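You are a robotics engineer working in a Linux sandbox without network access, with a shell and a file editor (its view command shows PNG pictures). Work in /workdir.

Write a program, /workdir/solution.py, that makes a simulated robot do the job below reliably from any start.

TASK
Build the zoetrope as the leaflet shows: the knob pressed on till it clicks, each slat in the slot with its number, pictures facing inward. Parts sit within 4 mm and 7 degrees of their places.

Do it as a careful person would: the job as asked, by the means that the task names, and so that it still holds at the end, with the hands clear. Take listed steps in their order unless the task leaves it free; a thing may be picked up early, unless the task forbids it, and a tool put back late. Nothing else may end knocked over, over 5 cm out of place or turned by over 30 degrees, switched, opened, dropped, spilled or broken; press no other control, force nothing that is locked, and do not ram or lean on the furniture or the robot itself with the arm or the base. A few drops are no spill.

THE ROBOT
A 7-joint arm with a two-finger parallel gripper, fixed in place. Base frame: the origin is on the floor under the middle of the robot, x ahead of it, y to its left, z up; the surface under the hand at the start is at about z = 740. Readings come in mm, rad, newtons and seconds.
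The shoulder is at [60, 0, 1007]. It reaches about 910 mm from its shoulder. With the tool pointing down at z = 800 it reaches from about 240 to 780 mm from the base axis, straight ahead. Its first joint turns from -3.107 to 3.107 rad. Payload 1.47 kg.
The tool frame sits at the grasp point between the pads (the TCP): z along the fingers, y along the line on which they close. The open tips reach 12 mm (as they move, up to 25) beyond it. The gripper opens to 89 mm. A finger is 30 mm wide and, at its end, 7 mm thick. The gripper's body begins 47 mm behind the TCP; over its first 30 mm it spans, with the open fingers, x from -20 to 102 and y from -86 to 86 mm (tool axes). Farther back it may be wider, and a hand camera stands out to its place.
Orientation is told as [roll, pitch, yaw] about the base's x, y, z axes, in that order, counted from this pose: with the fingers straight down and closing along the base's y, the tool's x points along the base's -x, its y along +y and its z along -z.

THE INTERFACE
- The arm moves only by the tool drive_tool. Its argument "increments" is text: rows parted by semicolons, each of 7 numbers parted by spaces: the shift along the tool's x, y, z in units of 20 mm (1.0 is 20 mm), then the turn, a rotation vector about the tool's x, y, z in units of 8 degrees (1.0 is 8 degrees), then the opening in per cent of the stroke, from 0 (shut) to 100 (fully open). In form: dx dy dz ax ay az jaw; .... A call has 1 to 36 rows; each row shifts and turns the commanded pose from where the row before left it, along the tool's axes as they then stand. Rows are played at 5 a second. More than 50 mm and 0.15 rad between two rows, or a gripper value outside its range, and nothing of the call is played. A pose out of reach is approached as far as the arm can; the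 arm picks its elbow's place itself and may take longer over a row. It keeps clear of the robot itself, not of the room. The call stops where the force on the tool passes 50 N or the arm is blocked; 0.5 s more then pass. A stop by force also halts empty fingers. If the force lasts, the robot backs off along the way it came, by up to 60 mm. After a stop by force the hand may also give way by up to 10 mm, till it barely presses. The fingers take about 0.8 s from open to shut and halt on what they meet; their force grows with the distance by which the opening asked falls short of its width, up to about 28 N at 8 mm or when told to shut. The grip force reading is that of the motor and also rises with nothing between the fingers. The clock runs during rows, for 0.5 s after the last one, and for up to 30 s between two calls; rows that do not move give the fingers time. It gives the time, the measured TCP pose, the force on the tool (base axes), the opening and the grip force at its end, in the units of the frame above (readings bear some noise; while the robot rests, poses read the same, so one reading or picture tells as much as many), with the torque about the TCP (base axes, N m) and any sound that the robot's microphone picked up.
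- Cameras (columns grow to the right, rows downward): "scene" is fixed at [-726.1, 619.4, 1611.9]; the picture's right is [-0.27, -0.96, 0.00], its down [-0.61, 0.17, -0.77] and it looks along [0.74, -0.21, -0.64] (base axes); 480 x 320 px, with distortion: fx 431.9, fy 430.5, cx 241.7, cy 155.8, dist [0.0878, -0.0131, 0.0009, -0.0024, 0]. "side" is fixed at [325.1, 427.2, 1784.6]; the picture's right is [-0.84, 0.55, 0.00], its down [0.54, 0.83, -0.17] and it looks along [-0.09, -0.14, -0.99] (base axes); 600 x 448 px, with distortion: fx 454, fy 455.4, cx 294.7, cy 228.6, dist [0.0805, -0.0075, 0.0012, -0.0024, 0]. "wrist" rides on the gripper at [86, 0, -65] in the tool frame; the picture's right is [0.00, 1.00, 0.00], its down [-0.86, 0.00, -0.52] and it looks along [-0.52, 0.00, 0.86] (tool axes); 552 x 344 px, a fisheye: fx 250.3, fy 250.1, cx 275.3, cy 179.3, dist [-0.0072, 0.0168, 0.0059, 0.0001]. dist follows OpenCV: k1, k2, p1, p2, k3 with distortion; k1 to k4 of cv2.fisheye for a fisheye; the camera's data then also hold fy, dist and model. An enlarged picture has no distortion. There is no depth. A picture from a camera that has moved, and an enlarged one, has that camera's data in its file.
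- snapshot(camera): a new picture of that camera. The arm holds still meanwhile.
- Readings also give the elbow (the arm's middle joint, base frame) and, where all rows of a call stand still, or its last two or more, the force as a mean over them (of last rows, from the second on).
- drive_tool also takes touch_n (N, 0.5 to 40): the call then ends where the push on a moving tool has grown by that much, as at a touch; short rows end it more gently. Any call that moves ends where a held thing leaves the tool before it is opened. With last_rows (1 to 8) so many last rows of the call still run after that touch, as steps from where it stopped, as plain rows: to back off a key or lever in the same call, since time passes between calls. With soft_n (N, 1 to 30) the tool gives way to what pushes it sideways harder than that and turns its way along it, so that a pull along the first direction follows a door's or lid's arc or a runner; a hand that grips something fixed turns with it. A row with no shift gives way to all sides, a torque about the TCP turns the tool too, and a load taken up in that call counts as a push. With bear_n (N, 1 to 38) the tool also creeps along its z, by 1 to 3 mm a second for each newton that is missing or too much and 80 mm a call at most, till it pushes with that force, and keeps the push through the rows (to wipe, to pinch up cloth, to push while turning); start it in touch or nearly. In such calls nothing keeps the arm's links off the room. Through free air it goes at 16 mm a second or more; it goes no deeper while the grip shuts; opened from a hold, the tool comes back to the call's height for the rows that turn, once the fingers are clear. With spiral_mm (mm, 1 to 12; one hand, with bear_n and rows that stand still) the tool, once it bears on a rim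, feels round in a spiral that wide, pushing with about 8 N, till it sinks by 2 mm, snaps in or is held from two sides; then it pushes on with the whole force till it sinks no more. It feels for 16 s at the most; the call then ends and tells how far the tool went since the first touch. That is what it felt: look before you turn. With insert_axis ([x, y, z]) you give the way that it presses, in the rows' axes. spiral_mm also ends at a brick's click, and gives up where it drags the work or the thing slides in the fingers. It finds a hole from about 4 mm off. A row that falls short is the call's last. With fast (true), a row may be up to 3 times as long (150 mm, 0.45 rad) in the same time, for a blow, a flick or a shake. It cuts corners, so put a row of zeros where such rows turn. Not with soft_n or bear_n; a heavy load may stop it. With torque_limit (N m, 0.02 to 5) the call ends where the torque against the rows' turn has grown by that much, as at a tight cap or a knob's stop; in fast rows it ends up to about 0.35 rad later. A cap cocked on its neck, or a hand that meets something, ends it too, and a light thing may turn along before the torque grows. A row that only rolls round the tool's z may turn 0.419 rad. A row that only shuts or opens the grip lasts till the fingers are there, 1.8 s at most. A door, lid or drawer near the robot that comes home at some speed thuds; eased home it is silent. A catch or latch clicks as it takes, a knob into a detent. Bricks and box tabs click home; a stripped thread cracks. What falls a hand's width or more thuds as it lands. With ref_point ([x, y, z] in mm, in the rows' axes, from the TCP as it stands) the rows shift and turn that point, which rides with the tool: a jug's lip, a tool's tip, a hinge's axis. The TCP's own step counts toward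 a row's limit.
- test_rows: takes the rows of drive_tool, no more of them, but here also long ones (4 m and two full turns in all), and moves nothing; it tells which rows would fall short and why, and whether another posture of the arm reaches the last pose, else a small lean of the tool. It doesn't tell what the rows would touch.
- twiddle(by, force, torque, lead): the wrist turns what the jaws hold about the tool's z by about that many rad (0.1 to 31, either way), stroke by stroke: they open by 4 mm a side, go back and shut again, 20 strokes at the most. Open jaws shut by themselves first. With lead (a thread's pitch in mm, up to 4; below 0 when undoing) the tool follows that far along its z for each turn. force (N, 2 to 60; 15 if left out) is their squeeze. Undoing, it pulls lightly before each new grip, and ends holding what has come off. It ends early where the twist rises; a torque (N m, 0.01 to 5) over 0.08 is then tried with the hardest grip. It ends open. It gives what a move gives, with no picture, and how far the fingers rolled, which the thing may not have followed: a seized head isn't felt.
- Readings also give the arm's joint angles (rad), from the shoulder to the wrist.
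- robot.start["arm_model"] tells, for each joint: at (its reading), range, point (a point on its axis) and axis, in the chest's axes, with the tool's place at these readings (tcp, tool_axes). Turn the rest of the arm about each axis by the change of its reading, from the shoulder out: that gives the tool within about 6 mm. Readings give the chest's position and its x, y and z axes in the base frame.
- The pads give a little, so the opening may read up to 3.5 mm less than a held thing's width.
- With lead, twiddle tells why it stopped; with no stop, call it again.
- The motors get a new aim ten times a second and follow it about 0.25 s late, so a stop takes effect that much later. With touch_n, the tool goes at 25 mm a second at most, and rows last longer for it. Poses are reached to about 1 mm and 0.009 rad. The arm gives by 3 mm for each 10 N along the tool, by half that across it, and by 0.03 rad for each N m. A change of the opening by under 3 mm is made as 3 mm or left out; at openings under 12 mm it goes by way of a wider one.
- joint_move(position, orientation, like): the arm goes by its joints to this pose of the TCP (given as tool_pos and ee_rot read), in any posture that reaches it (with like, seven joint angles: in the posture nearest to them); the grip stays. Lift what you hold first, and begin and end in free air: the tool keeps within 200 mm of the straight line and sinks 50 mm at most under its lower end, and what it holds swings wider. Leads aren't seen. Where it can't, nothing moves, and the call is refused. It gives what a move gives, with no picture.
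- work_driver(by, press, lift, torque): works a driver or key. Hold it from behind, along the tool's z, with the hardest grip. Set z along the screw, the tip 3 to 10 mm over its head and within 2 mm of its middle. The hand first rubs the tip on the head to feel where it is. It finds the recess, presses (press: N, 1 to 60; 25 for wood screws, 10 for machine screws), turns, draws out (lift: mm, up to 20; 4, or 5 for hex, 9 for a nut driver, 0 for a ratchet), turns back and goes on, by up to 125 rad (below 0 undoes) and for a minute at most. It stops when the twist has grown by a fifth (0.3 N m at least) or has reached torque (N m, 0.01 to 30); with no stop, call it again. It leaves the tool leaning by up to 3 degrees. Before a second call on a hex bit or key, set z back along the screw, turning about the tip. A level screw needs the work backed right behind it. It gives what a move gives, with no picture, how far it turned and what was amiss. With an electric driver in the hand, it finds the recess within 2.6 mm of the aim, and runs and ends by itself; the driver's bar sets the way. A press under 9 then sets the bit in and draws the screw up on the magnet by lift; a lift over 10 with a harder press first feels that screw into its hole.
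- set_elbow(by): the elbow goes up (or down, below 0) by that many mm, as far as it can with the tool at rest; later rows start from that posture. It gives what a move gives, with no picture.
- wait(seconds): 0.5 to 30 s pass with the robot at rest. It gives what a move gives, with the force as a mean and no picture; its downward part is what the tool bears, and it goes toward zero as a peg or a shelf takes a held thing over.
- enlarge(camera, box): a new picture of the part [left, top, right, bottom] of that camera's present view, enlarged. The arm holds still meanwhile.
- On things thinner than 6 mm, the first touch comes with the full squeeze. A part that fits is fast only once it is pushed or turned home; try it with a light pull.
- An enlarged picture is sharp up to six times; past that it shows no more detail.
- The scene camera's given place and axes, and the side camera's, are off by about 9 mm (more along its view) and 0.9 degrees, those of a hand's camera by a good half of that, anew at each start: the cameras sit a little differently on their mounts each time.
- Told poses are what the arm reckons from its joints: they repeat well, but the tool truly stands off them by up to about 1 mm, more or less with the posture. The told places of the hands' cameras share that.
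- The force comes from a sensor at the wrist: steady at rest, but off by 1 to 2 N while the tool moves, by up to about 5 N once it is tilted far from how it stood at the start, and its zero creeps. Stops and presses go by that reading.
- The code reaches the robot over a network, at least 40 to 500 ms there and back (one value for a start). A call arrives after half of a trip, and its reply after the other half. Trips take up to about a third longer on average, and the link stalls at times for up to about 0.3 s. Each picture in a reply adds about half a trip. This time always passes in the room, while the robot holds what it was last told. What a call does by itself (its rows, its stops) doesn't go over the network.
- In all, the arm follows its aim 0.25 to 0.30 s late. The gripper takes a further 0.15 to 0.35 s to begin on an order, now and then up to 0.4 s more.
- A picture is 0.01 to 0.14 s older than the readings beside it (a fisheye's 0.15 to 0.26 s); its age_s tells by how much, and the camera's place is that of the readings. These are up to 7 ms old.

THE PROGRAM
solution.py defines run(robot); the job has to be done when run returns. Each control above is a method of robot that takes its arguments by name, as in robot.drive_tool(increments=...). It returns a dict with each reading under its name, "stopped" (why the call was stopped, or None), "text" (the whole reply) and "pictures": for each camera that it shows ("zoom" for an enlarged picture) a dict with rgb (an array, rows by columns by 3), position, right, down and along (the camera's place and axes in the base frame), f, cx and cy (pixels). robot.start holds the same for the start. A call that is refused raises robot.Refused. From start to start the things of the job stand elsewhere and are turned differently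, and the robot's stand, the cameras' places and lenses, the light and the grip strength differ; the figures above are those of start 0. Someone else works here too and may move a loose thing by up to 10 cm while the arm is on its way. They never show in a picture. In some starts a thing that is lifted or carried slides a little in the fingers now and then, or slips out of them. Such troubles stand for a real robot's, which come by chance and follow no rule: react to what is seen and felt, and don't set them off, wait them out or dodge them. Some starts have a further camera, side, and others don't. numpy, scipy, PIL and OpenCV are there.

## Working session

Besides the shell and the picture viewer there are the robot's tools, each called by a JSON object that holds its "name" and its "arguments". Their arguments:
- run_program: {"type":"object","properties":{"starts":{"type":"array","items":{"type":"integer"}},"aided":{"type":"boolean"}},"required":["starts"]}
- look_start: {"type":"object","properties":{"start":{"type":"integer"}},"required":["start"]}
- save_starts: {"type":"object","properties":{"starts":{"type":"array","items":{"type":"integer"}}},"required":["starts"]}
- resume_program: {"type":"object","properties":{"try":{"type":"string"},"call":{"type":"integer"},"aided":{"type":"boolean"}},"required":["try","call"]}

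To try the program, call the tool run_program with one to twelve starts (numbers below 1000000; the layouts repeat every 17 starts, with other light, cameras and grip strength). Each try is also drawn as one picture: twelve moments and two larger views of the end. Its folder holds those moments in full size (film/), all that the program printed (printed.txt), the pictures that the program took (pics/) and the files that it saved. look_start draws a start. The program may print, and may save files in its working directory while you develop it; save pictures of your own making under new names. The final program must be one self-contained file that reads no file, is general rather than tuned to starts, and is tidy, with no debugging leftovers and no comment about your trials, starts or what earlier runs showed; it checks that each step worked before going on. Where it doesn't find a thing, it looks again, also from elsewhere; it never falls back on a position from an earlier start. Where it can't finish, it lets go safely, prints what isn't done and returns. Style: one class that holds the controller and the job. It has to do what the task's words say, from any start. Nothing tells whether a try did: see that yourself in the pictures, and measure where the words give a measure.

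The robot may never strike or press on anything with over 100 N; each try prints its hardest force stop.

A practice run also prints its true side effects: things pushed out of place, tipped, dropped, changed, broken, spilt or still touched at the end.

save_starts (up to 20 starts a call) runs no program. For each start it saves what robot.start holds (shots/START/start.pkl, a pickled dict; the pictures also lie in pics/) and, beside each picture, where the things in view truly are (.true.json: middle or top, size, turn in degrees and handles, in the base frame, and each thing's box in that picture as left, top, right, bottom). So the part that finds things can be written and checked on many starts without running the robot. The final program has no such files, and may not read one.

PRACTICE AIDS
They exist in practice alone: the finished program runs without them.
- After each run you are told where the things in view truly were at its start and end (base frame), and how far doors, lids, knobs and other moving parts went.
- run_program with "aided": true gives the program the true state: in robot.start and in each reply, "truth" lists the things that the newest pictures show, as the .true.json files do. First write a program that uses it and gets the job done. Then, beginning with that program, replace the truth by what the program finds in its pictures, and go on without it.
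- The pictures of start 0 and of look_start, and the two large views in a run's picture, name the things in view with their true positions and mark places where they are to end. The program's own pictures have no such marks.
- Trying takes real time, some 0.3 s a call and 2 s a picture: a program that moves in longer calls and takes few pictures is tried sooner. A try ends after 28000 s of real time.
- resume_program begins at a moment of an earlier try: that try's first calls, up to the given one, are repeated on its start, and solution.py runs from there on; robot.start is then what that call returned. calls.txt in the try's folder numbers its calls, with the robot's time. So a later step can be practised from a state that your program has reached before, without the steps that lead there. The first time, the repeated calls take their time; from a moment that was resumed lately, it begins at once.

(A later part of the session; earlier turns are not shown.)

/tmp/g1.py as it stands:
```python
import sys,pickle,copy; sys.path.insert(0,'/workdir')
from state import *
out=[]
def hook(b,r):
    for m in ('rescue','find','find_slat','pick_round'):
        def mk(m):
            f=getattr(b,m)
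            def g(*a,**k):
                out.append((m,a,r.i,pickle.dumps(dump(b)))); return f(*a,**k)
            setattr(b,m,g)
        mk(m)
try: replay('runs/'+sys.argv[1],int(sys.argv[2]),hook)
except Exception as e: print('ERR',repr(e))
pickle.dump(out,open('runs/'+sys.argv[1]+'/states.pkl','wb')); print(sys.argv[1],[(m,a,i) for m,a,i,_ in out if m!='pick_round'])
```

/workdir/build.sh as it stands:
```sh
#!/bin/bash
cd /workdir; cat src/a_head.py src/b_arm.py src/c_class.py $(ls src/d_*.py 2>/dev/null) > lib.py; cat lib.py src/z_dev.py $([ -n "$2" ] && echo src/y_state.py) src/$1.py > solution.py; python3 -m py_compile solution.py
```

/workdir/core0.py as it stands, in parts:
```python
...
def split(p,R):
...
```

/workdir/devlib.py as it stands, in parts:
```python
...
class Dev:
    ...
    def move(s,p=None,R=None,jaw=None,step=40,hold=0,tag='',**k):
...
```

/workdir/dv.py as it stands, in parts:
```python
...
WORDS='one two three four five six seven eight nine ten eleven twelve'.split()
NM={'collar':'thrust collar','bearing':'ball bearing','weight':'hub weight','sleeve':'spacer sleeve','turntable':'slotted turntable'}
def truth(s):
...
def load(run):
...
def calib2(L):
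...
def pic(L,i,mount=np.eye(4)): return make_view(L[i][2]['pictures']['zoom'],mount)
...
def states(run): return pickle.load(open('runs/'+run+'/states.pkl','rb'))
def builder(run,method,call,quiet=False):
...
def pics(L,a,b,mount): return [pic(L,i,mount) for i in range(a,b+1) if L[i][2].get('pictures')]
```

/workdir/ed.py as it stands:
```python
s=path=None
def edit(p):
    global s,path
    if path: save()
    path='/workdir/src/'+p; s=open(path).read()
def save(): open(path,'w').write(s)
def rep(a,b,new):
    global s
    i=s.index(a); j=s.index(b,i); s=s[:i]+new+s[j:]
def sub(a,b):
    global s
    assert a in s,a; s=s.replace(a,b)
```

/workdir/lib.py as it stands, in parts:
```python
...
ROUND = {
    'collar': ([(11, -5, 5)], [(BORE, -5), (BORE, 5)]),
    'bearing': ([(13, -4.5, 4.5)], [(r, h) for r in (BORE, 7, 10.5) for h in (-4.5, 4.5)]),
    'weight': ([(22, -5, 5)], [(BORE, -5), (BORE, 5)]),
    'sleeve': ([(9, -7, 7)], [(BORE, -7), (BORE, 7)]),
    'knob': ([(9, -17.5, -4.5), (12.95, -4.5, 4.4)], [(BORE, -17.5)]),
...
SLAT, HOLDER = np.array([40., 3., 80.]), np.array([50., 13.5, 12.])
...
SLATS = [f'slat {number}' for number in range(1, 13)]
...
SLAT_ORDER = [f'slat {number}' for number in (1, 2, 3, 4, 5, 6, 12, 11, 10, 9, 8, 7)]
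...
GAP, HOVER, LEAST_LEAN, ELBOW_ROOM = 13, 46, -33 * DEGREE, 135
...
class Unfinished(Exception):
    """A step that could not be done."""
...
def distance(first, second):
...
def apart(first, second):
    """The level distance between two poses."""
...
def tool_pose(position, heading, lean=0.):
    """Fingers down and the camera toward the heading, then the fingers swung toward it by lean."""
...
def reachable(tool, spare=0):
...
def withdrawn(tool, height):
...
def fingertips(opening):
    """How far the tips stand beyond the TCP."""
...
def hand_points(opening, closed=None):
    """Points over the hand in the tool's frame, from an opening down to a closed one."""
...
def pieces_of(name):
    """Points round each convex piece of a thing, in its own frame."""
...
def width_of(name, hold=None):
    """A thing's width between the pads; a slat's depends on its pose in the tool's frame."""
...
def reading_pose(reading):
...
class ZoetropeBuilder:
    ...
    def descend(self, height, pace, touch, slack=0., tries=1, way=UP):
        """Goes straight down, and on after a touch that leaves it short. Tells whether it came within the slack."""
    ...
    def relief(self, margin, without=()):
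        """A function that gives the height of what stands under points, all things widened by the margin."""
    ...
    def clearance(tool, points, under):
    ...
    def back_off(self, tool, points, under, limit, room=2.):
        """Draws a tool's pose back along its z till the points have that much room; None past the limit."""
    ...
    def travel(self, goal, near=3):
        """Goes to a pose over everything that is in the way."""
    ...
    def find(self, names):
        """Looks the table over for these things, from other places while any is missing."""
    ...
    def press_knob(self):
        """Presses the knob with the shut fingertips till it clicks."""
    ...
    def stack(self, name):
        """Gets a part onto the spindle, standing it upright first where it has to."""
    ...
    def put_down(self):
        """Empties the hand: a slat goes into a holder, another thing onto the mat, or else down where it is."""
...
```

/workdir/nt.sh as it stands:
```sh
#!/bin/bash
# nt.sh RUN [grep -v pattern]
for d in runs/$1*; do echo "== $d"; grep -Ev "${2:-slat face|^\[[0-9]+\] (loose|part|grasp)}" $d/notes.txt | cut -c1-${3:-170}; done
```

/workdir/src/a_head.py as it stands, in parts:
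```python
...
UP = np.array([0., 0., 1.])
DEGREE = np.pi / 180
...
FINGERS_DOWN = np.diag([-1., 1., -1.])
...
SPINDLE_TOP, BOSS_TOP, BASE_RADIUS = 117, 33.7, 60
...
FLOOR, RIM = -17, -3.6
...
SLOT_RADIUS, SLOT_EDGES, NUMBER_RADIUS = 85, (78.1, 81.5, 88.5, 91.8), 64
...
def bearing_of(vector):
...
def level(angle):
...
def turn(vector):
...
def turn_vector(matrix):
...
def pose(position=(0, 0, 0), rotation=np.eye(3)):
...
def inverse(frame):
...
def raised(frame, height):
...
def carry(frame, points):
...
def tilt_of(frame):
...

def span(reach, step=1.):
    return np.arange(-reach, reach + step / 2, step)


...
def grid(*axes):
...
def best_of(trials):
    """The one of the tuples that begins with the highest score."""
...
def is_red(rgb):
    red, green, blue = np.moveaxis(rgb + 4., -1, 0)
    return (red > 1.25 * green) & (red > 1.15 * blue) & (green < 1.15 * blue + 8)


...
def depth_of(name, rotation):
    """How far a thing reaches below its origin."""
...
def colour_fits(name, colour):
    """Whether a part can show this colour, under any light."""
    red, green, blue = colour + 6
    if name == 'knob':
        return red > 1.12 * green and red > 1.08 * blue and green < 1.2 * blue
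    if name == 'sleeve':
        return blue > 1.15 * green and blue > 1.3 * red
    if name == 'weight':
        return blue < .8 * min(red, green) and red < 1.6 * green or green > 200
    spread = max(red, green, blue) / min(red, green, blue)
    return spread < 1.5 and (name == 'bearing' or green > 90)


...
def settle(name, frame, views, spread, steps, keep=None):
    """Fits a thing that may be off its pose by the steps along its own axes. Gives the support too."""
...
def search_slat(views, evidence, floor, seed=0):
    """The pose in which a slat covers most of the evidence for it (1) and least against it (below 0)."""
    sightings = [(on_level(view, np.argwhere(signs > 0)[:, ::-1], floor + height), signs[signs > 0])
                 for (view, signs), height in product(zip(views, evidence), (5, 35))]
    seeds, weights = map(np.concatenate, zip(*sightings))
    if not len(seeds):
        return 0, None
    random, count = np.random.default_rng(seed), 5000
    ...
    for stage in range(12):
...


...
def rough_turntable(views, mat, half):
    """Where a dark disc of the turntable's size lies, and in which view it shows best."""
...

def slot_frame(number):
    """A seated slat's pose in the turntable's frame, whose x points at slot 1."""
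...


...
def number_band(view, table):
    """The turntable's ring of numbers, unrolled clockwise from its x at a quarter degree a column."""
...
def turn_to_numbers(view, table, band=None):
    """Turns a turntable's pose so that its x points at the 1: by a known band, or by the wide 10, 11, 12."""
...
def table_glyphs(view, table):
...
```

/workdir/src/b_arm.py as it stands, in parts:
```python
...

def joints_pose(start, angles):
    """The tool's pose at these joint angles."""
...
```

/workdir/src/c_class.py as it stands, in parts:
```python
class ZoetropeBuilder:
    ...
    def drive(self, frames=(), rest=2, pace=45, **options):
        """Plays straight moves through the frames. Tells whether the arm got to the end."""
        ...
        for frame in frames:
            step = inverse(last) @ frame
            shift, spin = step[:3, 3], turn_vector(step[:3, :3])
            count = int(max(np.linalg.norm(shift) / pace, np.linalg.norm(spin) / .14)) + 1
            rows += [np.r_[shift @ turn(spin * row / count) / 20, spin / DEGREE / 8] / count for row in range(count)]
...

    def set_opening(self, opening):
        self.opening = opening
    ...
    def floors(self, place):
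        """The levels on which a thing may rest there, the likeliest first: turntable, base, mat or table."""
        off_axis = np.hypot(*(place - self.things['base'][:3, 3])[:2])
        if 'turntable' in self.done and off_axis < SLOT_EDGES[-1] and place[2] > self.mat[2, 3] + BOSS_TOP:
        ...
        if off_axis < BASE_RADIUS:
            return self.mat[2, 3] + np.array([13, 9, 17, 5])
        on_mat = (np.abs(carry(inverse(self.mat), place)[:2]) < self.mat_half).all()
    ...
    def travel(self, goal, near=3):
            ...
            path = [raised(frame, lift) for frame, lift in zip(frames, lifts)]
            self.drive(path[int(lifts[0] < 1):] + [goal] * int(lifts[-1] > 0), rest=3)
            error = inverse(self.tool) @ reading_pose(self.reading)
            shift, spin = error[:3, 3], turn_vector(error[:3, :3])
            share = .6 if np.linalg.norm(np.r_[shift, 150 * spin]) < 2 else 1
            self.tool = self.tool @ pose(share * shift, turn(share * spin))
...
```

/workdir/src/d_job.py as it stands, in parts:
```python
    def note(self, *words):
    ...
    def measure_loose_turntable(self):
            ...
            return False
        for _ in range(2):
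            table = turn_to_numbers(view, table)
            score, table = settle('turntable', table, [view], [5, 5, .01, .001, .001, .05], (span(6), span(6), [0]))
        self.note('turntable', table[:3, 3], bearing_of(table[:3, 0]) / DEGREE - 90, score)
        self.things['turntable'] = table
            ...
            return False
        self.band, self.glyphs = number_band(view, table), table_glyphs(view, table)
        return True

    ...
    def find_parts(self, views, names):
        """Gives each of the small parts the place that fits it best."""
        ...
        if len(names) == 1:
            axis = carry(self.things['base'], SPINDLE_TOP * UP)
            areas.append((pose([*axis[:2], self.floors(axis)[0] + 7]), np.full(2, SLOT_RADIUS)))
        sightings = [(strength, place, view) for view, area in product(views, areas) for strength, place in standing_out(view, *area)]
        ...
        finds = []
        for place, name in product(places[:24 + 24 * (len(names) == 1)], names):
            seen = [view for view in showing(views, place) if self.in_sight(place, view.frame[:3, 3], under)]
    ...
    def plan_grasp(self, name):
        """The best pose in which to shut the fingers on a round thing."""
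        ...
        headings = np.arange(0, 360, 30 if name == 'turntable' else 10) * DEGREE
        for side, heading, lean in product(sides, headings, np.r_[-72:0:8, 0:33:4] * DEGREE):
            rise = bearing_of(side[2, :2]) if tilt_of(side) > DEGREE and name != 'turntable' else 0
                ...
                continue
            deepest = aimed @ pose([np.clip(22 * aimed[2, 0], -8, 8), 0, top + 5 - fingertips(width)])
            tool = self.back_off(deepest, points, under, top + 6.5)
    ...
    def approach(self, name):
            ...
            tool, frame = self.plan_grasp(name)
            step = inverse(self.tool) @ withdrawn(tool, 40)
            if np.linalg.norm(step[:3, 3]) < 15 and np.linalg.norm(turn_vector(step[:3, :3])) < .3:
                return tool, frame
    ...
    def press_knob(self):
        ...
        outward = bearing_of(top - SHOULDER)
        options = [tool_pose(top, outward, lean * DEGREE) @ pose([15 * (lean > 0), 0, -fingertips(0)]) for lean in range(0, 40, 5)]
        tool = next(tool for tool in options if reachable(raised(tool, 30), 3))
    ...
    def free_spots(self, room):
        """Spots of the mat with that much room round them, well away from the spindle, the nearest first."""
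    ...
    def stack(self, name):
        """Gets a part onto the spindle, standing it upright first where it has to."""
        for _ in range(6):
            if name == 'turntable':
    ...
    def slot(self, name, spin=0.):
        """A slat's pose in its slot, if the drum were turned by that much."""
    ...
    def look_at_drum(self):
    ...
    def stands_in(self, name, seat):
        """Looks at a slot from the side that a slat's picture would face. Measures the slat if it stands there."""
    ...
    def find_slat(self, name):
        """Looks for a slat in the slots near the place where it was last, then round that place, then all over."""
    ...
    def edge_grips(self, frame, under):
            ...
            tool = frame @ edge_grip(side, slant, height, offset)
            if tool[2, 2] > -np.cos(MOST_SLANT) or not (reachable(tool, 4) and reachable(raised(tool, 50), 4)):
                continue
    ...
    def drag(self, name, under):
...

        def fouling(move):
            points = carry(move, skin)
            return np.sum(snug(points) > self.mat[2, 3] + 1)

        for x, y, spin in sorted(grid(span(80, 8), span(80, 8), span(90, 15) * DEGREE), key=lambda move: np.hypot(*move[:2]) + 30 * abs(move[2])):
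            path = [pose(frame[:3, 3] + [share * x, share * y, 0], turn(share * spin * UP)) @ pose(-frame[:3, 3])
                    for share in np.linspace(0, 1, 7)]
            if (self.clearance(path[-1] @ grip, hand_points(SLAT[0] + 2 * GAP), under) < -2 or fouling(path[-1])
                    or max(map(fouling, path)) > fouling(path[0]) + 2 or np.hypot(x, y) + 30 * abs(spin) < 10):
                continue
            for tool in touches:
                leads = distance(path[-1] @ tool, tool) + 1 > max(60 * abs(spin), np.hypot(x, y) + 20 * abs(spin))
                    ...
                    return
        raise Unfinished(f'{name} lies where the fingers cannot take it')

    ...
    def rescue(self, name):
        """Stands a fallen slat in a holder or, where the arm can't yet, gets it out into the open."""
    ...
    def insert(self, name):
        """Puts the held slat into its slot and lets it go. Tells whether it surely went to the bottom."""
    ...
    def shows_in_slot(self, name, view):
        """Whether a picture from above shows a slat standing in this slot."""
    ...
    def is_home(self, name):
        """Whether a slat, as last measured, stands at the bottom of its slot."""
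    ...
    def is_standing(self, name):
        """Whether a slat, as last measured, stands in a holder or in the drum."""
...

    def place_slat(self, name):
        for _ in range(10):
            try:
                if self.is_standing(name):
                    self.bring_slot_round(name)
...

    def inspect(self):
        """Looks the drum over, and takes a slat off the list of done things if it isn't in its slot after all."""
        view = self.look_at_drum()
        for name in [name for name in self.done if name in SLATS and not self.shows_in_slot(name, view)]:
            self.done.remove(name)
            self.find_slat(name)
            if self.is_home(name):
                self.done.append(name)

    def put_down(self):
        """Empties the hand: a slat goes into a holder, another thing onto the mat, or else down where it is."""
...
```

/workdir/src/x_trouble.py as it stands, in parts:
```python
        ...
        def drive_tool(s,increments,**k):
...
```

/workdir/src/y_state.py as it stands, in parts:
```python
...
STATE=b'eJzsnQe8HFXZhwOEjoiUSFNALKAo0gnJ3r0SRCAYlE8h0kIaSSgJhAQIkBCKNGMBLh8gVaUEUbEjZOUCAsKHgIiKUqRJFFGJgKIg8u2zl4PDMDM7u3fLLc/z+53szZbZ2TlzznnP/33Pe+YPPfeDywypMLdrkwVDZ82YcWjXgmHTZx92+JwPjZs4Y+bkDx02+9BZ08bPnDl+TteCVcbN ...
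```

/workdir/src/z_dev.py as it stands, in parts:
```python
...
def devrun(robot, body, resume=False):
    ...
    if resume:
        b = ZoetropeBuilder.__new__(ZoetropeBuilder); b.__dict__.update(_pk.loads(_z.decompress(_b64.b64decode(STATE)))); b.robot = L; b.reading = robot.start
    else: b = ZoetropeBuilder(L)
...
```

```bash
cd /workdir; python3 - <<'E'
from ed import *
edit('a_head.py')
sub("    return (red > 1.25 * green) & (red > 1.15 * blue) & (green < 1.15 * blue + 8)",
    "    return (red > 1.25 * green) & (red > 1.15 * blue) & (green - blue < .3 * (red - blue))")
sub("red > 1.08 * blue and green < 1.2 * blue","red > 1.08 * blue and green - blue < .4 * (red - blue)")
sub('''def span(reach''','''def offset_between(first, second):
    """The shift and the turn that lead from one pose to another, in the first one's axes."""
    step = inverse(first) @ second
    return step[:3, 3], turn_vector(step[:3, :3])


def span(reach''')
sub('''def slot_frame(number):''','''def settle_turntable(view, table, floor, band):
    """Fits the loose turntable, which may rest on something with one side. Gives the support too."""
    steps = span(6), span(6), [0]
    for _ in range(2):
        score, table = settle('turntable', turn_to_numbers(view, table, band), [view], [5, 5, .01, .001, .001, .05], steps)
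    fits = [(score + .05, table)]
    for tilt, side in grid(np.array([6, 14, 24]) * DEGREE, np.arange(8) * np.pi / 4) if score < .85 else ():
        rotation = turn(tilt * level(side)) @ table[:3, :3]
        frame = pose([*table[:2, 3], floor + depth_of('turntable', rotation)], rotation)
        for _ in range(2):
            score, frame = settle('turntable', turn_to_numbers(view, frame, band), [view], [5, 5, 5, .1, .1, .05], steps)
        fits.append((score, frame))
    return best_of(fits)


def slot_frame(number):''')
edit('c_class.py')
sub('''            step = inverse(last) @ frame
            shift, spin = step[:3, 3], turn_vector(step[:3, :3])
''','''            shift, spin = offset_between(last, frame)
''')
sub('''    def set_opening(''','''    def come_to_rest(self):
        for _ in range(6):
            before = reading_pose(self.reading)
            self.drive(rest=1)
            shift, spin = offset_between(before, reading_pose(self.reading))
            if np.linalg.norm(np.r_[shift, 150 * spin]) < .6:
                return

    def set_opening(''')
sub('''[goal] * int(lifts[-1] > 0), rest=3)
            error = inverse(self.tool) @ reading_pose(self.reading)
            shift, spin = error[:3, 3], turn_vector(error[:3, :3])
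''','''[goal] * int(lifts[-1] > 0), rest=1)
            self.come_to_rest()
            shift, spin = offset_between(self.tool, reading_pose(self.reading))
''')
rep("        off_axis = np.hypot(*(place","            return self.mat[2, 3] + np.array([13",'''        if 'turntable' in self.things:
            x, y, z = carry(inverse(self.things['turntable']), place)
            if np.hypot(x, y) < SLOT_EDGES[-1] + 4 and z > FLOOR + 1:
                return place[2] - z + np.roll([FLOOR, FLOOR + 5, RIM, RIM - 4], 2 * (np.hypot(x, y) > SLOT_EDGES[0] - 2))
        if np.hypot(*(place - self.things['base'][:3, 3])[:2]) < BASE_RADIUS:
''')
edit('d_job.py')
rep("        for _ in range(2):\n            table = turn_to_numbers(view, table)","        self.note('turntable'",'''        score, table = settle_turntable(view, table, self.mat[2, 3], self.band)
''')
sub("bearing_of(table[:3, 0]) / DEGREE - 90, score)","bearing_of(table[:3, 0]) / DEGREE - 90, score, tilt_of(table) / DEGREE)")
sub("        self.band, self.glyphs = number_band(view, table), table_glyphs(view, table)\n","        if self.band is None:\n            self.band, self.glyphs = number_band(view, table), table_glyphs(view, table)\n")
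rep("            axis = carry(self.things['base'], SPINDLE_TOP * UP)\n            areas","        sightings =",'''            areas += [(raised(self.things['turntable'], height + 7), np.full(2, 104)) for height in (FLOOR, RIM)]
''')
sub("places[:24 + 24 * (len(names) == 1)]","places[:24 if len(names) > 1 else 96]")
sub("np.r_[-72:0:8, 0:33:4] * DEGREE","np.r_[-176 if name == 'knob' else -72:0:8, 0:33:4] * DEGREE")
sub('''            step = inverse(self.tool) @ withdrawn(tool, 40)
            if np.linalg.norm(step[:3, 3]) < 15 and np.linalg.norm(turn_vector(step[:3, :3])) < .3:''','''            shift, spin = offset_between(self.tool, withdrawn(tool, 40))
            if np.linalg.norm(shift) < 15 and np.linalg.norm(spin) < .3:''')
sub('''upright first where it has to."""
        for _ in range(6):''','''upright first where it has to."""
        for _ in range(8):''')
sub("not (reachable(tool, 4) and reachable(raised(tool, 50), 4))","not (reachable(tool, 4) and reachable(withdrawn(tool, 50), 4))")
save()
E
./build.sh x_full; cat > /tmp/t6.py <<'E'
import sys; sys.path.insert(0,'/workdir')
from dv import *
for run,c0,c1,c2 in (('019_start21',121,143,145),('019_start33',115,137,139)):
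    L=load('runs/'+run); mount,base=calib2(L); mat=pose([*base[:2,3],base[2,3]]); half=np.array([400,400])
    v=pic(L,c0,mount); t=rough_turntable([v],mat,half); s,t=settle_turntable(v,t,base[2,3],None); band=number_band(v,t); print(s,t[:3,3])
    v=pic(L,c1,mount); t=rough_turntable([v],mat,half); t0=time.time(); s,t=settle_turntable(v,t,base[2,3],band); print(s,t[:3,3],tilt_of(t)/DEGREE,t[:2,2],carry(t,[0,0,-7.5]),time.time()-t0)
    v2=pic(L,c2,mount); s,t2=settle('turntable', t, [v2], [2, 2, .3, .003, .003, .02], (span(5), span(5), [0])); print(s,t2[:3,3],tilt_of(t2)/DEGREE)
B,(names,)=builder('019_start23','find',160); L=load('runs/019_start23'); V=pics(L,161,184,B.mount)
for k in (0,4,8): B.things.pop('knob',None); t0=time.time(); B.find_parts(V[k:k+4],['knob']); print(time.time()-t0)
B,(names,)=builder('019_start24','find',136); L=load('runs/019_start24'); V=pics(L,137,144,B.mount)
B.things.pop('weight',None); B.find_parts(V,['weight']); print(B.floors(B.things['weight'][:3,3])); B.plan_grasp('weight')
B.things['knob']=pose(B.things['turntable'][:3,3]+[40,-35,-17+4.4],FINGERS_DOWN); del B.things['weight']; B.plan_grasp('knob')
B.things['knob']=pose(B.free_spots(50)[0]+[0,0,4.4],FINGERS_DOWN); B.plan_grasp('knob')
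E
python3 /tmp/t6.py
```

```text
0.9652082789633445 [105.68 664.68 771.82]
0.9415047332115063 [215.96 587.06 781.25] 6.231580943664292 [-0.07  0.09] [216.45 586.41 773.8 ] 1.5698285102844238
0.8042705299145528 [215.91 587.03 781.32] 6.267966294322601
0.9523568363839843 [106.94 664.49 771.52]
0.912975551446473 [207.5  582.28 780.54] 5.996253260820204 [-0.07  0.08] [208.01 581.69 773.08] 1.5698628425598145
0.7842535023381704 [207.22 582.15 780.62] 5.931397347425718
    part knob 0.67 [388.06 655.16 760.72] 16.05 93
40.23173403739929
    part knob 0.68 [386.28 659.97 765.57] 59.05 88
39.86123561859131
    part knob 0.58 [387.08 655.44 760.03] 19.85 106
50.15332555770874
    part weight 0.82 [464.11 361.58 821.82] 2.69 93
[819.54 815.54 806.14 811.14]
    grasp weight 0.14 lean 0.00 [542.46 835.22] [ 2.69  0.06 11.21]
    grasp knob 17.94 lean -160.00 [501.7  837.52] [19.87  2.27 96.51]
    grasp knob 16.90 lean -152.00 [334.01 780.43] [  5.45 -27.46  11.23]
```

```bash
cd /workdir; cat > mkstate.py <<'E'
"""mkstate.py RUN METHOD CALL [RUN METHOD CALL ...]: y_state.py with states keyed by robot time"""
import sys,pickle,base64,zlib
out={}
A=sys.argv[1:]
for run,method,call in zip(A[::3],A[1::3],A[2::3]):
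    call=int(call); L=pickle.load(open('runs/'+run+'/log.pkl','rb'))
    m,a,i,st=next(s for s in pickle.load(open('runs/'+run+'/states.pkl','rb')) if s[0]==method and s[2]==call)
    st=pickle.loads(st); j=i
    while 'tool_pos' not in L[j][2]: j-=1
    st['reading']={k:v for k,v in L[j][2].items() if k!='pictures'}
    st['start0']={k:v for k,v in L[0][2].items() if k!='pictures'}; st['args']=(m,a)
    out[run]=st
    lines=open('runs/'+run+'/calls.txt').read().split('\n'); print(run,m,a,i,L[i][0],st['reading']['t'],[l for l in lines if l.startswith(f'{i} ')], len(L)-1, lines[-2])
open('src/y_state.py','w').write('import base64 as _b64, zlib as _z\nSTATE=%r\n'%base64.b64encode(zlib.compress(pickle.dumps(out))))
E
python3 - <<'E'
from ed import *
edit('z_dev.py')
sub("b.__dict__.update(_pk.loads(_z.decompress(_b64.b64decode(STATE)))); b.robot = L; b.reading = robot.start","""S = _pk.loads(_z.decompress(_b64.b64decode(STATE)))
        r0 = robot.drive_tool(increments='0 0 0 0 0 0 %.1f' % 50) if 0 else robot.wait(seconds=.5)
        b.__dict__.update(min(S.values(), key=lambda s: np.linalg.norm(np.subtract(s['reading']['tool_pos'], r0['tool_pos']))))
        b.robot = L; L.start = dict(b.start0, pictures={}); L.log[0] = ('start', {}, L.start, ''); b.reading = r0""")
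sub("robot.drive_tool(increments='0 0 0 0 0 0 %.1f' % 50) if 0 else ","")
edit('d_job.py')
sub("            deepest = aimed @ pose([np.clip(22 * aimed[2, 0], -8, 8), 0, top + 5 - fingertips(width)])",
"""            aside = 11 if side[2, 2] < -.7 and name == 'knob' else 8
            deepest = aimed @ pose([np.clip(22 * aimed[2, 0], -aside, aside), 0, top + 5 - fingertips(width)])""")
rep("        def fouling(move):","            for tool in touches:",'''        def fouling(move):
            return np.sum(snug(carry(move, skin)) > skin[:, 2] + 3)

        for x, y, spin in sorted(grid(span(96, 8), span(96, 8), span(90, 15) * DEGREE), key=lambda move: np.hypot(*move[:2]) + 30 * abs(move[2])):
            path = [pose(frame[:3, 3] + [share * x, share * y, 0], turn(share * spin * UP)) @ pose(-frame[:3, 3])
                    for share in np.linspace(0, 1, 7)]
            if (snug(carry(path[-1], skin)).max() > self.mat[2, 3] + 1 or np.hypot(x, y) + 30 * abs(spin) < 10
                    or self.clearance(path[-1] @ grip, hand_points(SLAT[0] + 2 * GAP), under) < -2
                    or max(map(fouling, path)) > fouling(path[0]) + 2):
                continue
''')
save()
E
./build.sh x_full; cat > /tmp/t7.py <<'E'
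import sys; sys.path.insert(0,'/workdir')
from dv import *
class Stop(Exception): pass
def stop(*w): print('   ',*w); raise Stop
for call in (283,303,350,563):
  for clear in (0,1):
    B,(name,)=builder('019_start39','rescue',call); B.note=stop
    if clear:
        for n in SLATS:
            if n!=name and n not in B.done and B.is_standing(n): B.done.append(n); B.things[n]=B.slot(n)
    t=time.time(); print(name,clear,end='')
    try: B.rescue(name)
    except Stop: pass
    except Unfinished as e: print('   ',e)
    print('%.1f'%(time.time()-t))
B,(names,)=builder('019_start24','find',136)
B.things['knob']=pose(B.things['turntable'][:3,3]+[40,-35,-17+4.4],FINGERS_DOWN); B.plan_grasp('knob')
B.things['knob']=pose(B.free_spots(50)[0]+[0,0,4.4],FINGERS_DOWN); B.plan_grasp('knob')
E
python3 /tmp/t7.py; (timeout 250 python3 /tmp/g1.py 019_start43 193 & timeout 250 python3 /tmp/g1.py 019_start21 145; wait)
```

```text
slat 4 0    drag slat 4 32.0 -16.0 29.999999999999996
0.2
slat 4 1    drag slat 4 24.0 -8.0 29.999999999999996
0.1
slat 4 0    rescue slat 4 5 False [59.19 -7.05  2.67] [40.   -0.35 89.5 ] [358.92 410.92 756.08]
0.2
slat 4 1    rescue slat 4 15 True [ 59.32 -17.11  -1.13] [-13.18  37.54  19.35] [541.16 206.21 790.04]
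0.1
slat 6 0    slat 6 lies where the fingers cannot take it
1.0
slat 6 1    slat 6 lies where the fingers cannot take it
1.1
slat 7 0    slat 7 lies where the fingers cannot take it
1.1
slat 7 1    slat 7 lies where the fingers cannot take it
1.1
    grasp knob 16.63 lean -144.00 [501.13 838.02] [35.95 -1.87 87.02]
    grasp knob 15.77 lean -136.00 [331.63 779.77] [ 29.56 -32.6   42.2 ]
019_start21 [('find', (['collar', 'bearing', 'turntable', 'weight', 'sleeve', 'knob', 'slat 1', 'slat 2', 'slat 3', 'slat 4', 'slat 5', 'slat 6', 'slat 7', 'slat 8', 'slat 9', 'slat 10', 'slat 11', 'slat 12'],), 15), ('find', (['sleeve'],), 99), ('find', (['turntable'],), 131)]
Stopped: no way to take the knob
Not done: knob, slat 1, slat 2, slat 3, slat 4, slat 5, slat 6, slat 12, slat 11, slat 10, slat 9, slat 8, slat 7
019_start43 [('find', (['collar', 'bearing', 'turntable', 'weight', 'sleeve', 'knob', 'slat 1', 'slat 2', 'slat 3', 'slat 4', 'slat 5', 'slat 6', 'slat 7', 'slat 8', 'slat 9', 'slat 10', 'slat 11', 'slat 12'],), 15), ('find', (['collar'],), 61), ('find', (['bearing'],), 98), ('find', (['knob'],), 182)]
```

```bash
cd /workdir; cat > /tmp/t8.py <<'E'
import sys; sys.path.insert(0,'/workdir')
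from dv import *
from collections import Counter
for call in (350,563):
    self,(name,)=builder('019_start39','rescue',call); B=self
    for n in SLATS:
        if n!=name and n not in B.done and B.is_standing(n): B.done.append(n); B.things[n]=B.slot(n)
    under=B.relief(3,without=[name]); C=Counter()
    frame, snug = self.things[name], self.relief(0, without=[name])
    skin, shut = carry(frame, pieces_of('slat')[0]), hand_points(0)
    grip = tool_pose(np.r_[frame[:2, 3], self.mat[2, 3]], bearing_of(frame[:3, 2])) @ pose(-fingertips(SLAT[0]) * UP)
    touches = [tool_pose(carry(frame, height * UP) + SLAT[1] / 2 * UP, bearing_of(frame[:3, 2]) + heading) @ pose(-fingertips(0) * UP)
               for height in (0, 14, -14, 28, -28) for heading in np.arange(12) * np.pi / 6]
    print(len(touches),[round(self.clearance(t,shut,under)) for t in touches[:24]],sum(reachable(raised(t,20),10) for t in touches))
    touches = [tool for tool in touches if self.clearance(tool, shut, under) > 0]; print(len(touches))
    def fouling(move): return np.sum(snug(carry(move, skin)) > skin[:, 2] + 3)
    for x, y, spin in grid(span(96, 8), span(96, 8), span(90, 15) * DEGREE):
        path = [pose(frame[:3, 3] + [share * x, share * y, 0], turn(share * spin * UP)) @ pose(-frame[:3, 3]) for share in np.linspace(0, 1, 7)]
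        if snug(carry(path[-1], skin)).max() > self.mat[2, 3] + 1: C['end']+=1
        elif self.clearance(path[-1] @ grip, hand_points(SLAT[0] + 2 * GAP), under) < -2: C['grip']+=1
        elif max(map(fouling, path)) > fouling(path[0]) + 2: C['foul']+=1
        else: C['ok']+=1
    print(C)
E
python3 /tmp/t8.py
```

```text
60 [-78, -73, -78, -45, -7, -52, -78, -73, -78, -45, -19, -52, -68, -68, -68, -45, -21, -31, -68, -68, -68, -45, -19, -19] 30
0
Counter({'end': 7115, 'grip': 868, 'ok': 142})
60 [-46, -46, -46, -46, -46, -46, -46, -46, -46, -46, -46, -46, -46, -25, -20, -25, -46, -46, -46, -25, -20, -25, -46, -46] 50
4
Counter({'end': 7102, 'grip': 724, 'foul': 278, 'ok': 21})
```

```bash
cd /workdir; python3 - <<'E'
from ed import *
edit('b_arm.py')
sub('''def joints_pose(''','''def fingertips_on(point, heading, lean):
    """The tool's pose in which the shut fingertips touch a level face at this point."""
    return tool_pose(point, heading, lean) @ pose([15 * np.sign(lean), 0, -fingertips(0)])


def joints_pose(''')
edit('d_job.py')
sub("[tool_pose(top, outward, lean * DEGREE) @ pose([15 * (lean > 0), 0, -fingertips(0)]) for lean in range(0, 40, 5)]","[fingertips_on(top, outward, lean * DEGREE) for lean in range(0, 40, 5)]")
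rep("        touches = [tool_pose(carry(frame","        touches = [tool for",'''        touches = [fingertips_on(carry(frame, height * UP) + SLAT[1] / 2 * UP, heading, lean * DEGREE)
                   for lean, height, heading in product((0, 22, 40), (0, 14, -14, 28, -28), np.arange(12) * np.pi / 6)]
''')
rep("            for tool in touches:","        raise Unfinished(f'{name} lies",'''            for tool in touches:
                leads = distance(path[-1] @ tool, tool) + 1 > max(60 * abs(spin), np.hypot(x, y) + 20 * abs(spin))
                if leads and all(reachable(raised(move @ tool, 25), 10) and self.clearance(move @ tool, shut, under) > 0 for move in path):
                    self.note('drag', name, x, y, spin / DEGREE, tilt_of(tool) / DEGREE)
                    self.opening = 0
                    self.travel(raised(tool, 25))
                    self.descend(tool[2, 3] - 5, 1.5, 3)
                    self.drive([move @ self.tool for move in path[1:]], pace=3, bear_n=5, insert_axis=(-self.tool[2, :3]).tolist())
                    self.drive([raised(self.tool, 50)], pace=20, rest=3)
                    self.tool = reading_pose(self.reading)
                    self.things[name] = path[-1] @ frame
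                    return
''')
sub('''    def place_slat(self, name):
''','''    def place_slat(self, name):
        if not self.is_standing(name):
            self.find_slat(name)
''')
rep("    def inspect(self):","    def put_down",'''    def inspect(self):
        """Looks the drum over, and takes a slat off the list of done things if it isn't in its slot after all."""
        view = self.look_at_drum()
        for name in [name for name in self.done if name in SLATS and not self.shows_in_slot(name, view)]:
            self.look_at_drum()
            if not (self.stands_in(name, self.slot(name)) and self.is_home(name)):
                self.done.remove(name)

''')
save()
E
./build.sh x_full; python3 /tmp/t7.py;  python3 mkstate.py 019_start39 rescue 350 019_start43 find 182 019_start21 find 131 019_start24 find 136 019_start23 find 160; cat src/x_exp.py
```

```text
slat 4 0    drag slat 4 32.0 -16.0 29.999999999999996 180.0
0.2
slat 4 1    drag slat 4 16.0 0.0 29.999999999999996 158.00000000000003
0.1
slat 4 0    rescue slat 4 5 False [59.19 -7.05  2.67] [40.   -0.35 89.5 ] [358.92 410.92 756.08]
0.2
slat 4 1    rescue slat 4 15 True [ 59.32 -17.11  -1.13] [-13.18  37.54  19.35] [541.16 206.21 790.04]
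0.1
slat 6 0    slat 6 lies where the fingers cannot take it
1.0
slat 6 1    drag slat 6 40.0 40.0 0.0 140.00000000000003
0.2
slat 7 0    slat 7 lies where the fingers cannot take it
1.1
slat 7 1    slat 7 lies where the fingers cannot take it
1.1
    grasp knob 16.63 lean -144.00 [501.13 838.02] [35.95 -1.87 87.02]
    grasp knob 15.77 lean -136.00 [331.63 779.77] [ 29.56 -32.6   42.2 ]
019_start39 rescue ('slat 6',) 350 enlarge 757.5 ['350 757.6 s enlarge'] 623 623 1350.8 s drive_tool
019_start43 find (['knob'],) 182 enlarge 383.6 ['182 383.8 s enlarge'] 193 193 417.7 s drive_tool
019_start21 find (['turntable'],) 131 enlarge 310.4 ['131 310.8 s enlarge'] 184 184 402.2 s drive_tool
019_start24 find (['weight'],) 136 enlarge 286.5 ['136 286.7 s enlarge'] 196 196 439.0 s drive_tool
019_start23 find (['knob'],) 160 enlarge 359.6 ['160 360.4 s enlarge'] 236 236 651.7 s drive_tool

def body(b):
    name='slat 3'; seated=b.slot(name)@inverse(b.hold)
    b.note('hold',b.hold[:3,3])
    def st(tag):
        m=reading_pose(b.reading); d=inverse(seated)@m
        b.note(tag,d[:3,3],turn_vector(d[:3,:3])*1000,'F',np.array(b.reading['wrist_force'])@seated[:3,:3],'T',np.array(b.reading['ft_torque'])@seated[:3,:3])
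    corner=lambda: carry(b.tool@b.hold,[20*np.sign(b.hold[0,0]),0,-40])
    b.drive([raised(seated,40)],pace=20,rest=3); st(40); b.look(corner(),30)
    b.drive([raised(seated,17)],pace=4,rest=3); st(17); b.look(corner(),30); b.look(b.things['turntable'][:3,3],118)
    for h in (15,13,11.5,10,8.5,7):
        b.drive([raised(seated,h)],pace=4,rest=4); st(h)
        if h in (13,10,7): b.look(corner(),30)
    b.drive([raised(seated,17)],pace=4,rest=3); st(17)
    b.drive([raised(seated,100)],pace=20,rest=3); b.measure_turntable(b.look(b.things['turntable'][:3,3],118))
def run(robot): devrun(robot, body, True)
```

```bash
cd /workdir; cat > src/x_exp.py <<'E'
def body(b):
    m,a=b.args
    if m=='find':
        name=a[0][0]; b.find([name]); b.stack(name)
        if name=='knob': b.press_knob()
    else:
        for _ in range(2):
            for name in [n for n in SLAT_ORDER if n not in b.done]:
                try: b.place_slat(name)
                except Unfinished as e: b.note('POSTPONED',e); b.put_down()
            b.inspect()
            if len(b.done)==18: break
        b.note('done',len(b.done))
def run(robot): devrun(robot, body, True)
E
./build.sh x_exp r
```

```text
(no output)
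```

{"name": "resume_program", "arguments": {"try": "runs/019_start43", "call": 182}}

```text
start 43: the program ran to its end; ended at 436 s after 19 calls; force stops 0; side effects: none; picture: runs/020_start43/film.png
truly, at the start (base frame, mm): thrust collar middle [280.0, 447.0, 754.0], turned 9.0 degrees; ball bearing middle [255.0, 370.0, 753.0], turned -147.0 degrees; hub weight middle [121.0, 514.0, 754.0], turned -83.0 degrees; spacer sleeve middle [342.0, 387.0, 756.0], turned -11.0 degrees; slotted turntable middle [224.0, 637.0, 763.0], turned -139.0 degrees; picture slat one middle [600.0, 234.0, 789.0], turned -45.0 degrees; picture slat two middle [723.0, 266.0, 789.0], turned -45.0 degrees; picture slat three middle [477.0, 201.0, 789.0], turned -45.0 degrees; picture slat four middle [690.0, 143.0, 789.0], turned -45.0 degrees; picture slat five middle [567.0, 111.0, 789.0], turned -45.0 degrees; picture slat six middle [632.0, 357.0, 789.0], turned -45.0 degrees; picture slat seven middle [768.0, 221.0, 789.0], turned -45.0 degrees; picture slat eight middle [613.0, 65.0, 789.0], turned -45.0 degrees; picture slat nine middle [555.0, 279.0, 789.0], turned -45.0 degrees; picture slat ten middle [522.0, 156.0, 789.0], turned -45.0 degrees; picture slat eleven middle [678.0, 311.0, 789.0], turned -45.0 degrees
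truly, at the end (base frame, mm): thrust collar middle [488.0, 418.0, 788.0], turned -12.0 degrees; ball bearing middle [488.0, 417.0, 797.0], turned -168.0 degrees; hub weight middle [488.0, 417.0, 836.0], turned -115.0 degrees; spacer sleeve middle [488.0, 417.0, 848.0], turned -12.0 degrees; slotted turntable middle [488.0, 417.0, 816.0], turned -150.0 degrees; picture slat one middle [600.0, 234.0, 789.0], turned -45.0 degrees; picture slat two middle [723.0, 267.0, 789.0], turned -45.0 degrees; picture slat three middle [477.0, 201.0, 789.0], turned -45.0 degrees; picture slat four middle [691.0, 144.0, 789.0], turned -45.0 degrees; picture slat five middle [568.0, 111.0, 789.0], turned -45.0 degrees; picture slat six middle [633.0, 357.0, 789.0], turned -45.0 degrees; picture slat seven middle [769.0, 221.0, 789.0], turned -45.0 degrees; picture slat eight middle [613.0, 66.0, 789.0], turned -45.0 degrees; picture slat nine middle [555.0, 279.0, 789.0], turned -45.0 degrees; picture slat ten middle [523.0, 156.0, 789.0], turned -45.0 degrees; picture slat eleven middle [678.0, 312.0, 789.0], turned -45.0 degrees
UNFINISHED no way to take the knob real 99 s
```

{"name": "resume_program", "arguments": {"try": "runs/019_start21", "call": 131}}

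```text
start 21: the program ran to its end; ended at 372 s after 35 calls; force stops 0; side effects: none; picture: runs/021_start21/film.png
truly, at the start (base frame, mm): thrust collar middle [103.0, 355.0, 751.0], turned 126.0 degrees; ball bearing middle [62.0, 391.0, 749.0], turned -55.0 degrees; hub weight middle [-59.0, 622.0, 754.0], turned 21.0 degrees; spacer sleeve middle [182.0, 448.0, 756.0], turned -154.0 degrees; slotted turntable middle [106.0, 665.0, 763.0], turned -45.0 degrees; picture slat one middle [388.0, 305.0, 789.0], turned -45.0 degrees; picture slat two middle [511.0, 337.0, 789.0], turned -45.0 degrees; picture slat three middle [265.0, 272.0, 789.0], turned -45.0 degrees; picture slat four middle [479.0, 214.0, 789.0], turned -45.0 degrees; picture slat five middle [356.0, 182.0, 789.0], turned -45.0 degrees; picture slat six middle [421.0, 428.0, 789.0], turned -45.0 degrees; picture slat seven middle [556.0, 292.0, 789.0], turned -45.0 degrees; picture slat eight middle [401.0, 136.0, 789.0], turned -45.0 degrees; picture slat nine middle [343.0, 350.0, 789.0], turned -45.0 degrees; picture slat ten middle [310.0, 227.0, 789.0], turned -45.0 degrees; picture slat eleven middle [466.0, 382.0, 789.0], turned -45.0 degrees
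truly, at the end (base frame, mm): thrust collar middle [276.0, 488.0, 788.0], turned 116.0 degrees; ball bearing middle [276.0, 488.0, 797.0], turned -81.0 degrees; hub weight middle [-59.0, 622.0, 754.0], turned 21.0 degrees; spacer sleeve middle [144.0, 398.0, 756.0], turned -170.0 degrees; slotted turntable middle [275.0, 488.0, 816.0], turned -135.0 degrees; picture slat one middle [388.0, 305.0, 789.0], turned -45.0 degrees; picture slat two middle [511.0, 337.0, 789.0], turned -45.0 degrees; picture slat three middle [265.0, 272.0, 789.0], turned -45.0 degrees; picture slat four middle [479.0, 214.0, 789.0], turned -45.0 degrees; picture slat five middle [356.0, 182.0, 789.0], turned -45.0 degrees; picture slat six middle [421.0, 428.0, 789.0], turned -45.0 degrees; picture slat seven middle [556.0, 292.0, 789.0], turned -45.0 degrees; picture slat eight middle [401.0, 136.0, 789.0], turned -45.0 degrees; picture slat nine middle [343.0, 350.0, 789.0], turned -45.0 degrees; picture slat ten middle [310.0, 227.0, 789.0], turned -45.0 degrees; picture slat eleven middle [466.0, 383.0, 789.0], turned -45.0 degrees
FINISHED real 144 s
```

{"name": "resume_program", "arguments": {"try": "runs/019_start24", "call": 136}}

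```text
start 24: the program ran to its end; ended at 356 s after 33 calls; force stops 0; side effects: none; picture: runs/022_start24/film.png
truly, at the start (base frame, mm): thrust collar middle [296.0, 443.0, 754.0], turned -100.0 degrees; ball bearing middle [233.0, 377.0, 753.0], turned -144.0 degrees; hub weight middle [94.0, 397.0, 754.0], turned 91.0 degrees; spacer sleeve middle [308.0, 493.0, 756.0], turned 152.0 degrees; slotted turntable middle [204.0, 588.0, 763.0], turned -135.0 degrees; picture slat one middle [494.0, 198.0, 789.0], turned -45.0 degrees; picture slat two middle [617.0, 231.0, 789.0], turned -45.0 degrees; picture slat three middle [371.0, 166.0, 789.0], turned -45.0 degrees; picture slat four middle [584.0, 108.0, 789.0], turned -45.0 degrees; picture slat five middle [461.0, 75.0, 789.0], turned -45.0 degrees; picture slat six middle [526.0, 321.0, 789.0], turned -45.0 degrees; picture slat seven middle [662.0, 186.0, 789.0], turned -45.0 degrees; picture slat eight middle [507.0, 30.0, 789.0], turned -45.0 degrees; picture slat nine middle [449.0, 243.0, 789.0], turned -45.0 degrees; picture slat ten middle [416.0, 120.0, 789.0], turned -45.0 degrees; picture slat eleven middle [572.0, 276.0, 789.0], turned -45.0 degrees
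truly, at the end (base frame, mm): thrust collar middle [382.0, 382.0, 788.0], turned -113.0 degrees; ball bearing middle [382.0, 382.0, 797.0], turned -157.0 degrees; hub weight middle [382.0, 382.0, 836.0], turned 86.0 degrees; spacer sleeve middle [308.0, 493.0, 756.0], turned 152.0 degrees; slotted turntable middle [381.0, 382.0, 816.0], turned -151.0 degrees; picture slat one middle [494.0, 199.0, 789.0], turned -45.0 degrees; picture slat two middle [617.0, 231.0, 789.0], turned -45.0 degrees; picture slat three middle [371.0, 166.0, 789.0], turned -45.0 degrees; picture slat four middle [585.0, 108.0, 789.0], turned -45.0 degrees; picture slat five middle [462.0, 76.0, 789.0], turned -45.0 degrees; picture slat six middle [527.0, 322.0, 789.0], turned -45.0 degrees; picture slat seven middle [663.0, 186.0, 789.0], turned -45.0 degrees; picture slat eight middle [507.0, 30.0, 789.0], turned -45.0 degrees; picture slat nine middle [449.0, 244.0, 789.0], turned -45.0 degrees; picture slat ten middle [416.0, 121.0, 789.0], turned -45.0 degrees; picture slat eleven middle [572.0, 276.0, 789.0], turned -45.0 degrees
FINISHED real 142 s
```

```bash
cd /workdir; ./nt.sh 020_start43 zzz; cat > /tmp/t9.py <<'E'
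import sys; sys.path.insert(0,'/workdir')
from dv import *
from collections import Counter
print([(m,a,i) for m,a,i,_ in states('020_start43')])
m,a,i,_=states('020_start43')[-1]
self,(name,)=builder('020_start43',m,i); frame=self.things['knob']; print(frame[:3,3],apart(frame,self.things['base']),self.things['turntable'][:3,3])
frame=self.things['knob']=pose([433.3,439.89,811.18],frame[:3,:3])
width=width_of(name); _, bottom, top = ROUND[name][0][-1]
under=self.relief(3, without=[name]); points = hand_points(width + GAP, width); R=[]
for heading, lean in product(np.arange(0,360,10)*DEGREE, np.r_[-176:0:8]*DEGREE):
    aimed = frame @ tool_pose((0, 0, 0), heading, lean)
    if aimed[2, 2] > -np.cos(52 * DEGREE): continue
    deepest = aimed @ pose([np.clip(22 * aimed[2, 0], -11, 11), 0, top + 5 - fingertips(width)])
    t=self.back_off(deepest, points, under, 40)
    if t is not None: R.append((round(distance(t,deepest),1),round(heading/DEGREE),round(lean/DEGREE),reachable(t,3),reachable(raised(t,40),3)))
print(sorted(R)[:12])
E
./build.sh x_exp r; python3 /tmp/t9.py
```

```text
== runs/020_start43
[12] part knob 0.88 [434.77 438.57 810.33] 179.08 99
[15] loose knob 1 [433.1  439.88 811.94] 178.92 0.87 0.87
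[15] grasp knob 17.04 lean -152.00 [576.07 839.86] [-28.2   -7.02 -75.64]
[18] loose knob 2 [432.96 440.04 813.53] 1.31 0.97 0.96
UNFINISHED no way to take the knob
[('find', (['knob'],), 0), ('stack', ('knob',), 12), ('pick_round', ('knob',), 12)]
[434.77 438.57 810.33] 57.76392032582111 [487.96 416.14 822.23]
[(np.float64(11.7), 200, -152, np.True_, np.True_), (np.float64(12.4), 20, -144, np.True_, np.True_), (np.float64(14.0), 30, -152, np.True_, np.True_), (np.float64(14.4), 20, -152, np.True_, np.True_), (np.float64(14.7), 20, -160, np.True_, np.True_), (np.float64(15.5), 30, -144, np.True_, np.True_), (np.float64(15.6), 40, -144, np.True_, np.True_), (np.float64(16.0), 10, -144, np.True_, np.True_), (np.float64(16.3), 30, -160, np.True_, np.True_), (np.float64(16.4), 40, -160, np.True_, np.True_), (np.float64(16.6), 30, -168, np.True_, np.True_), (np.float64(16.8), 10, -160, np.True_, np.True_)]
```

```bash
cd /workdir; python3 pp.py 020_start43:15,18,12
```

```text
(no output)
```

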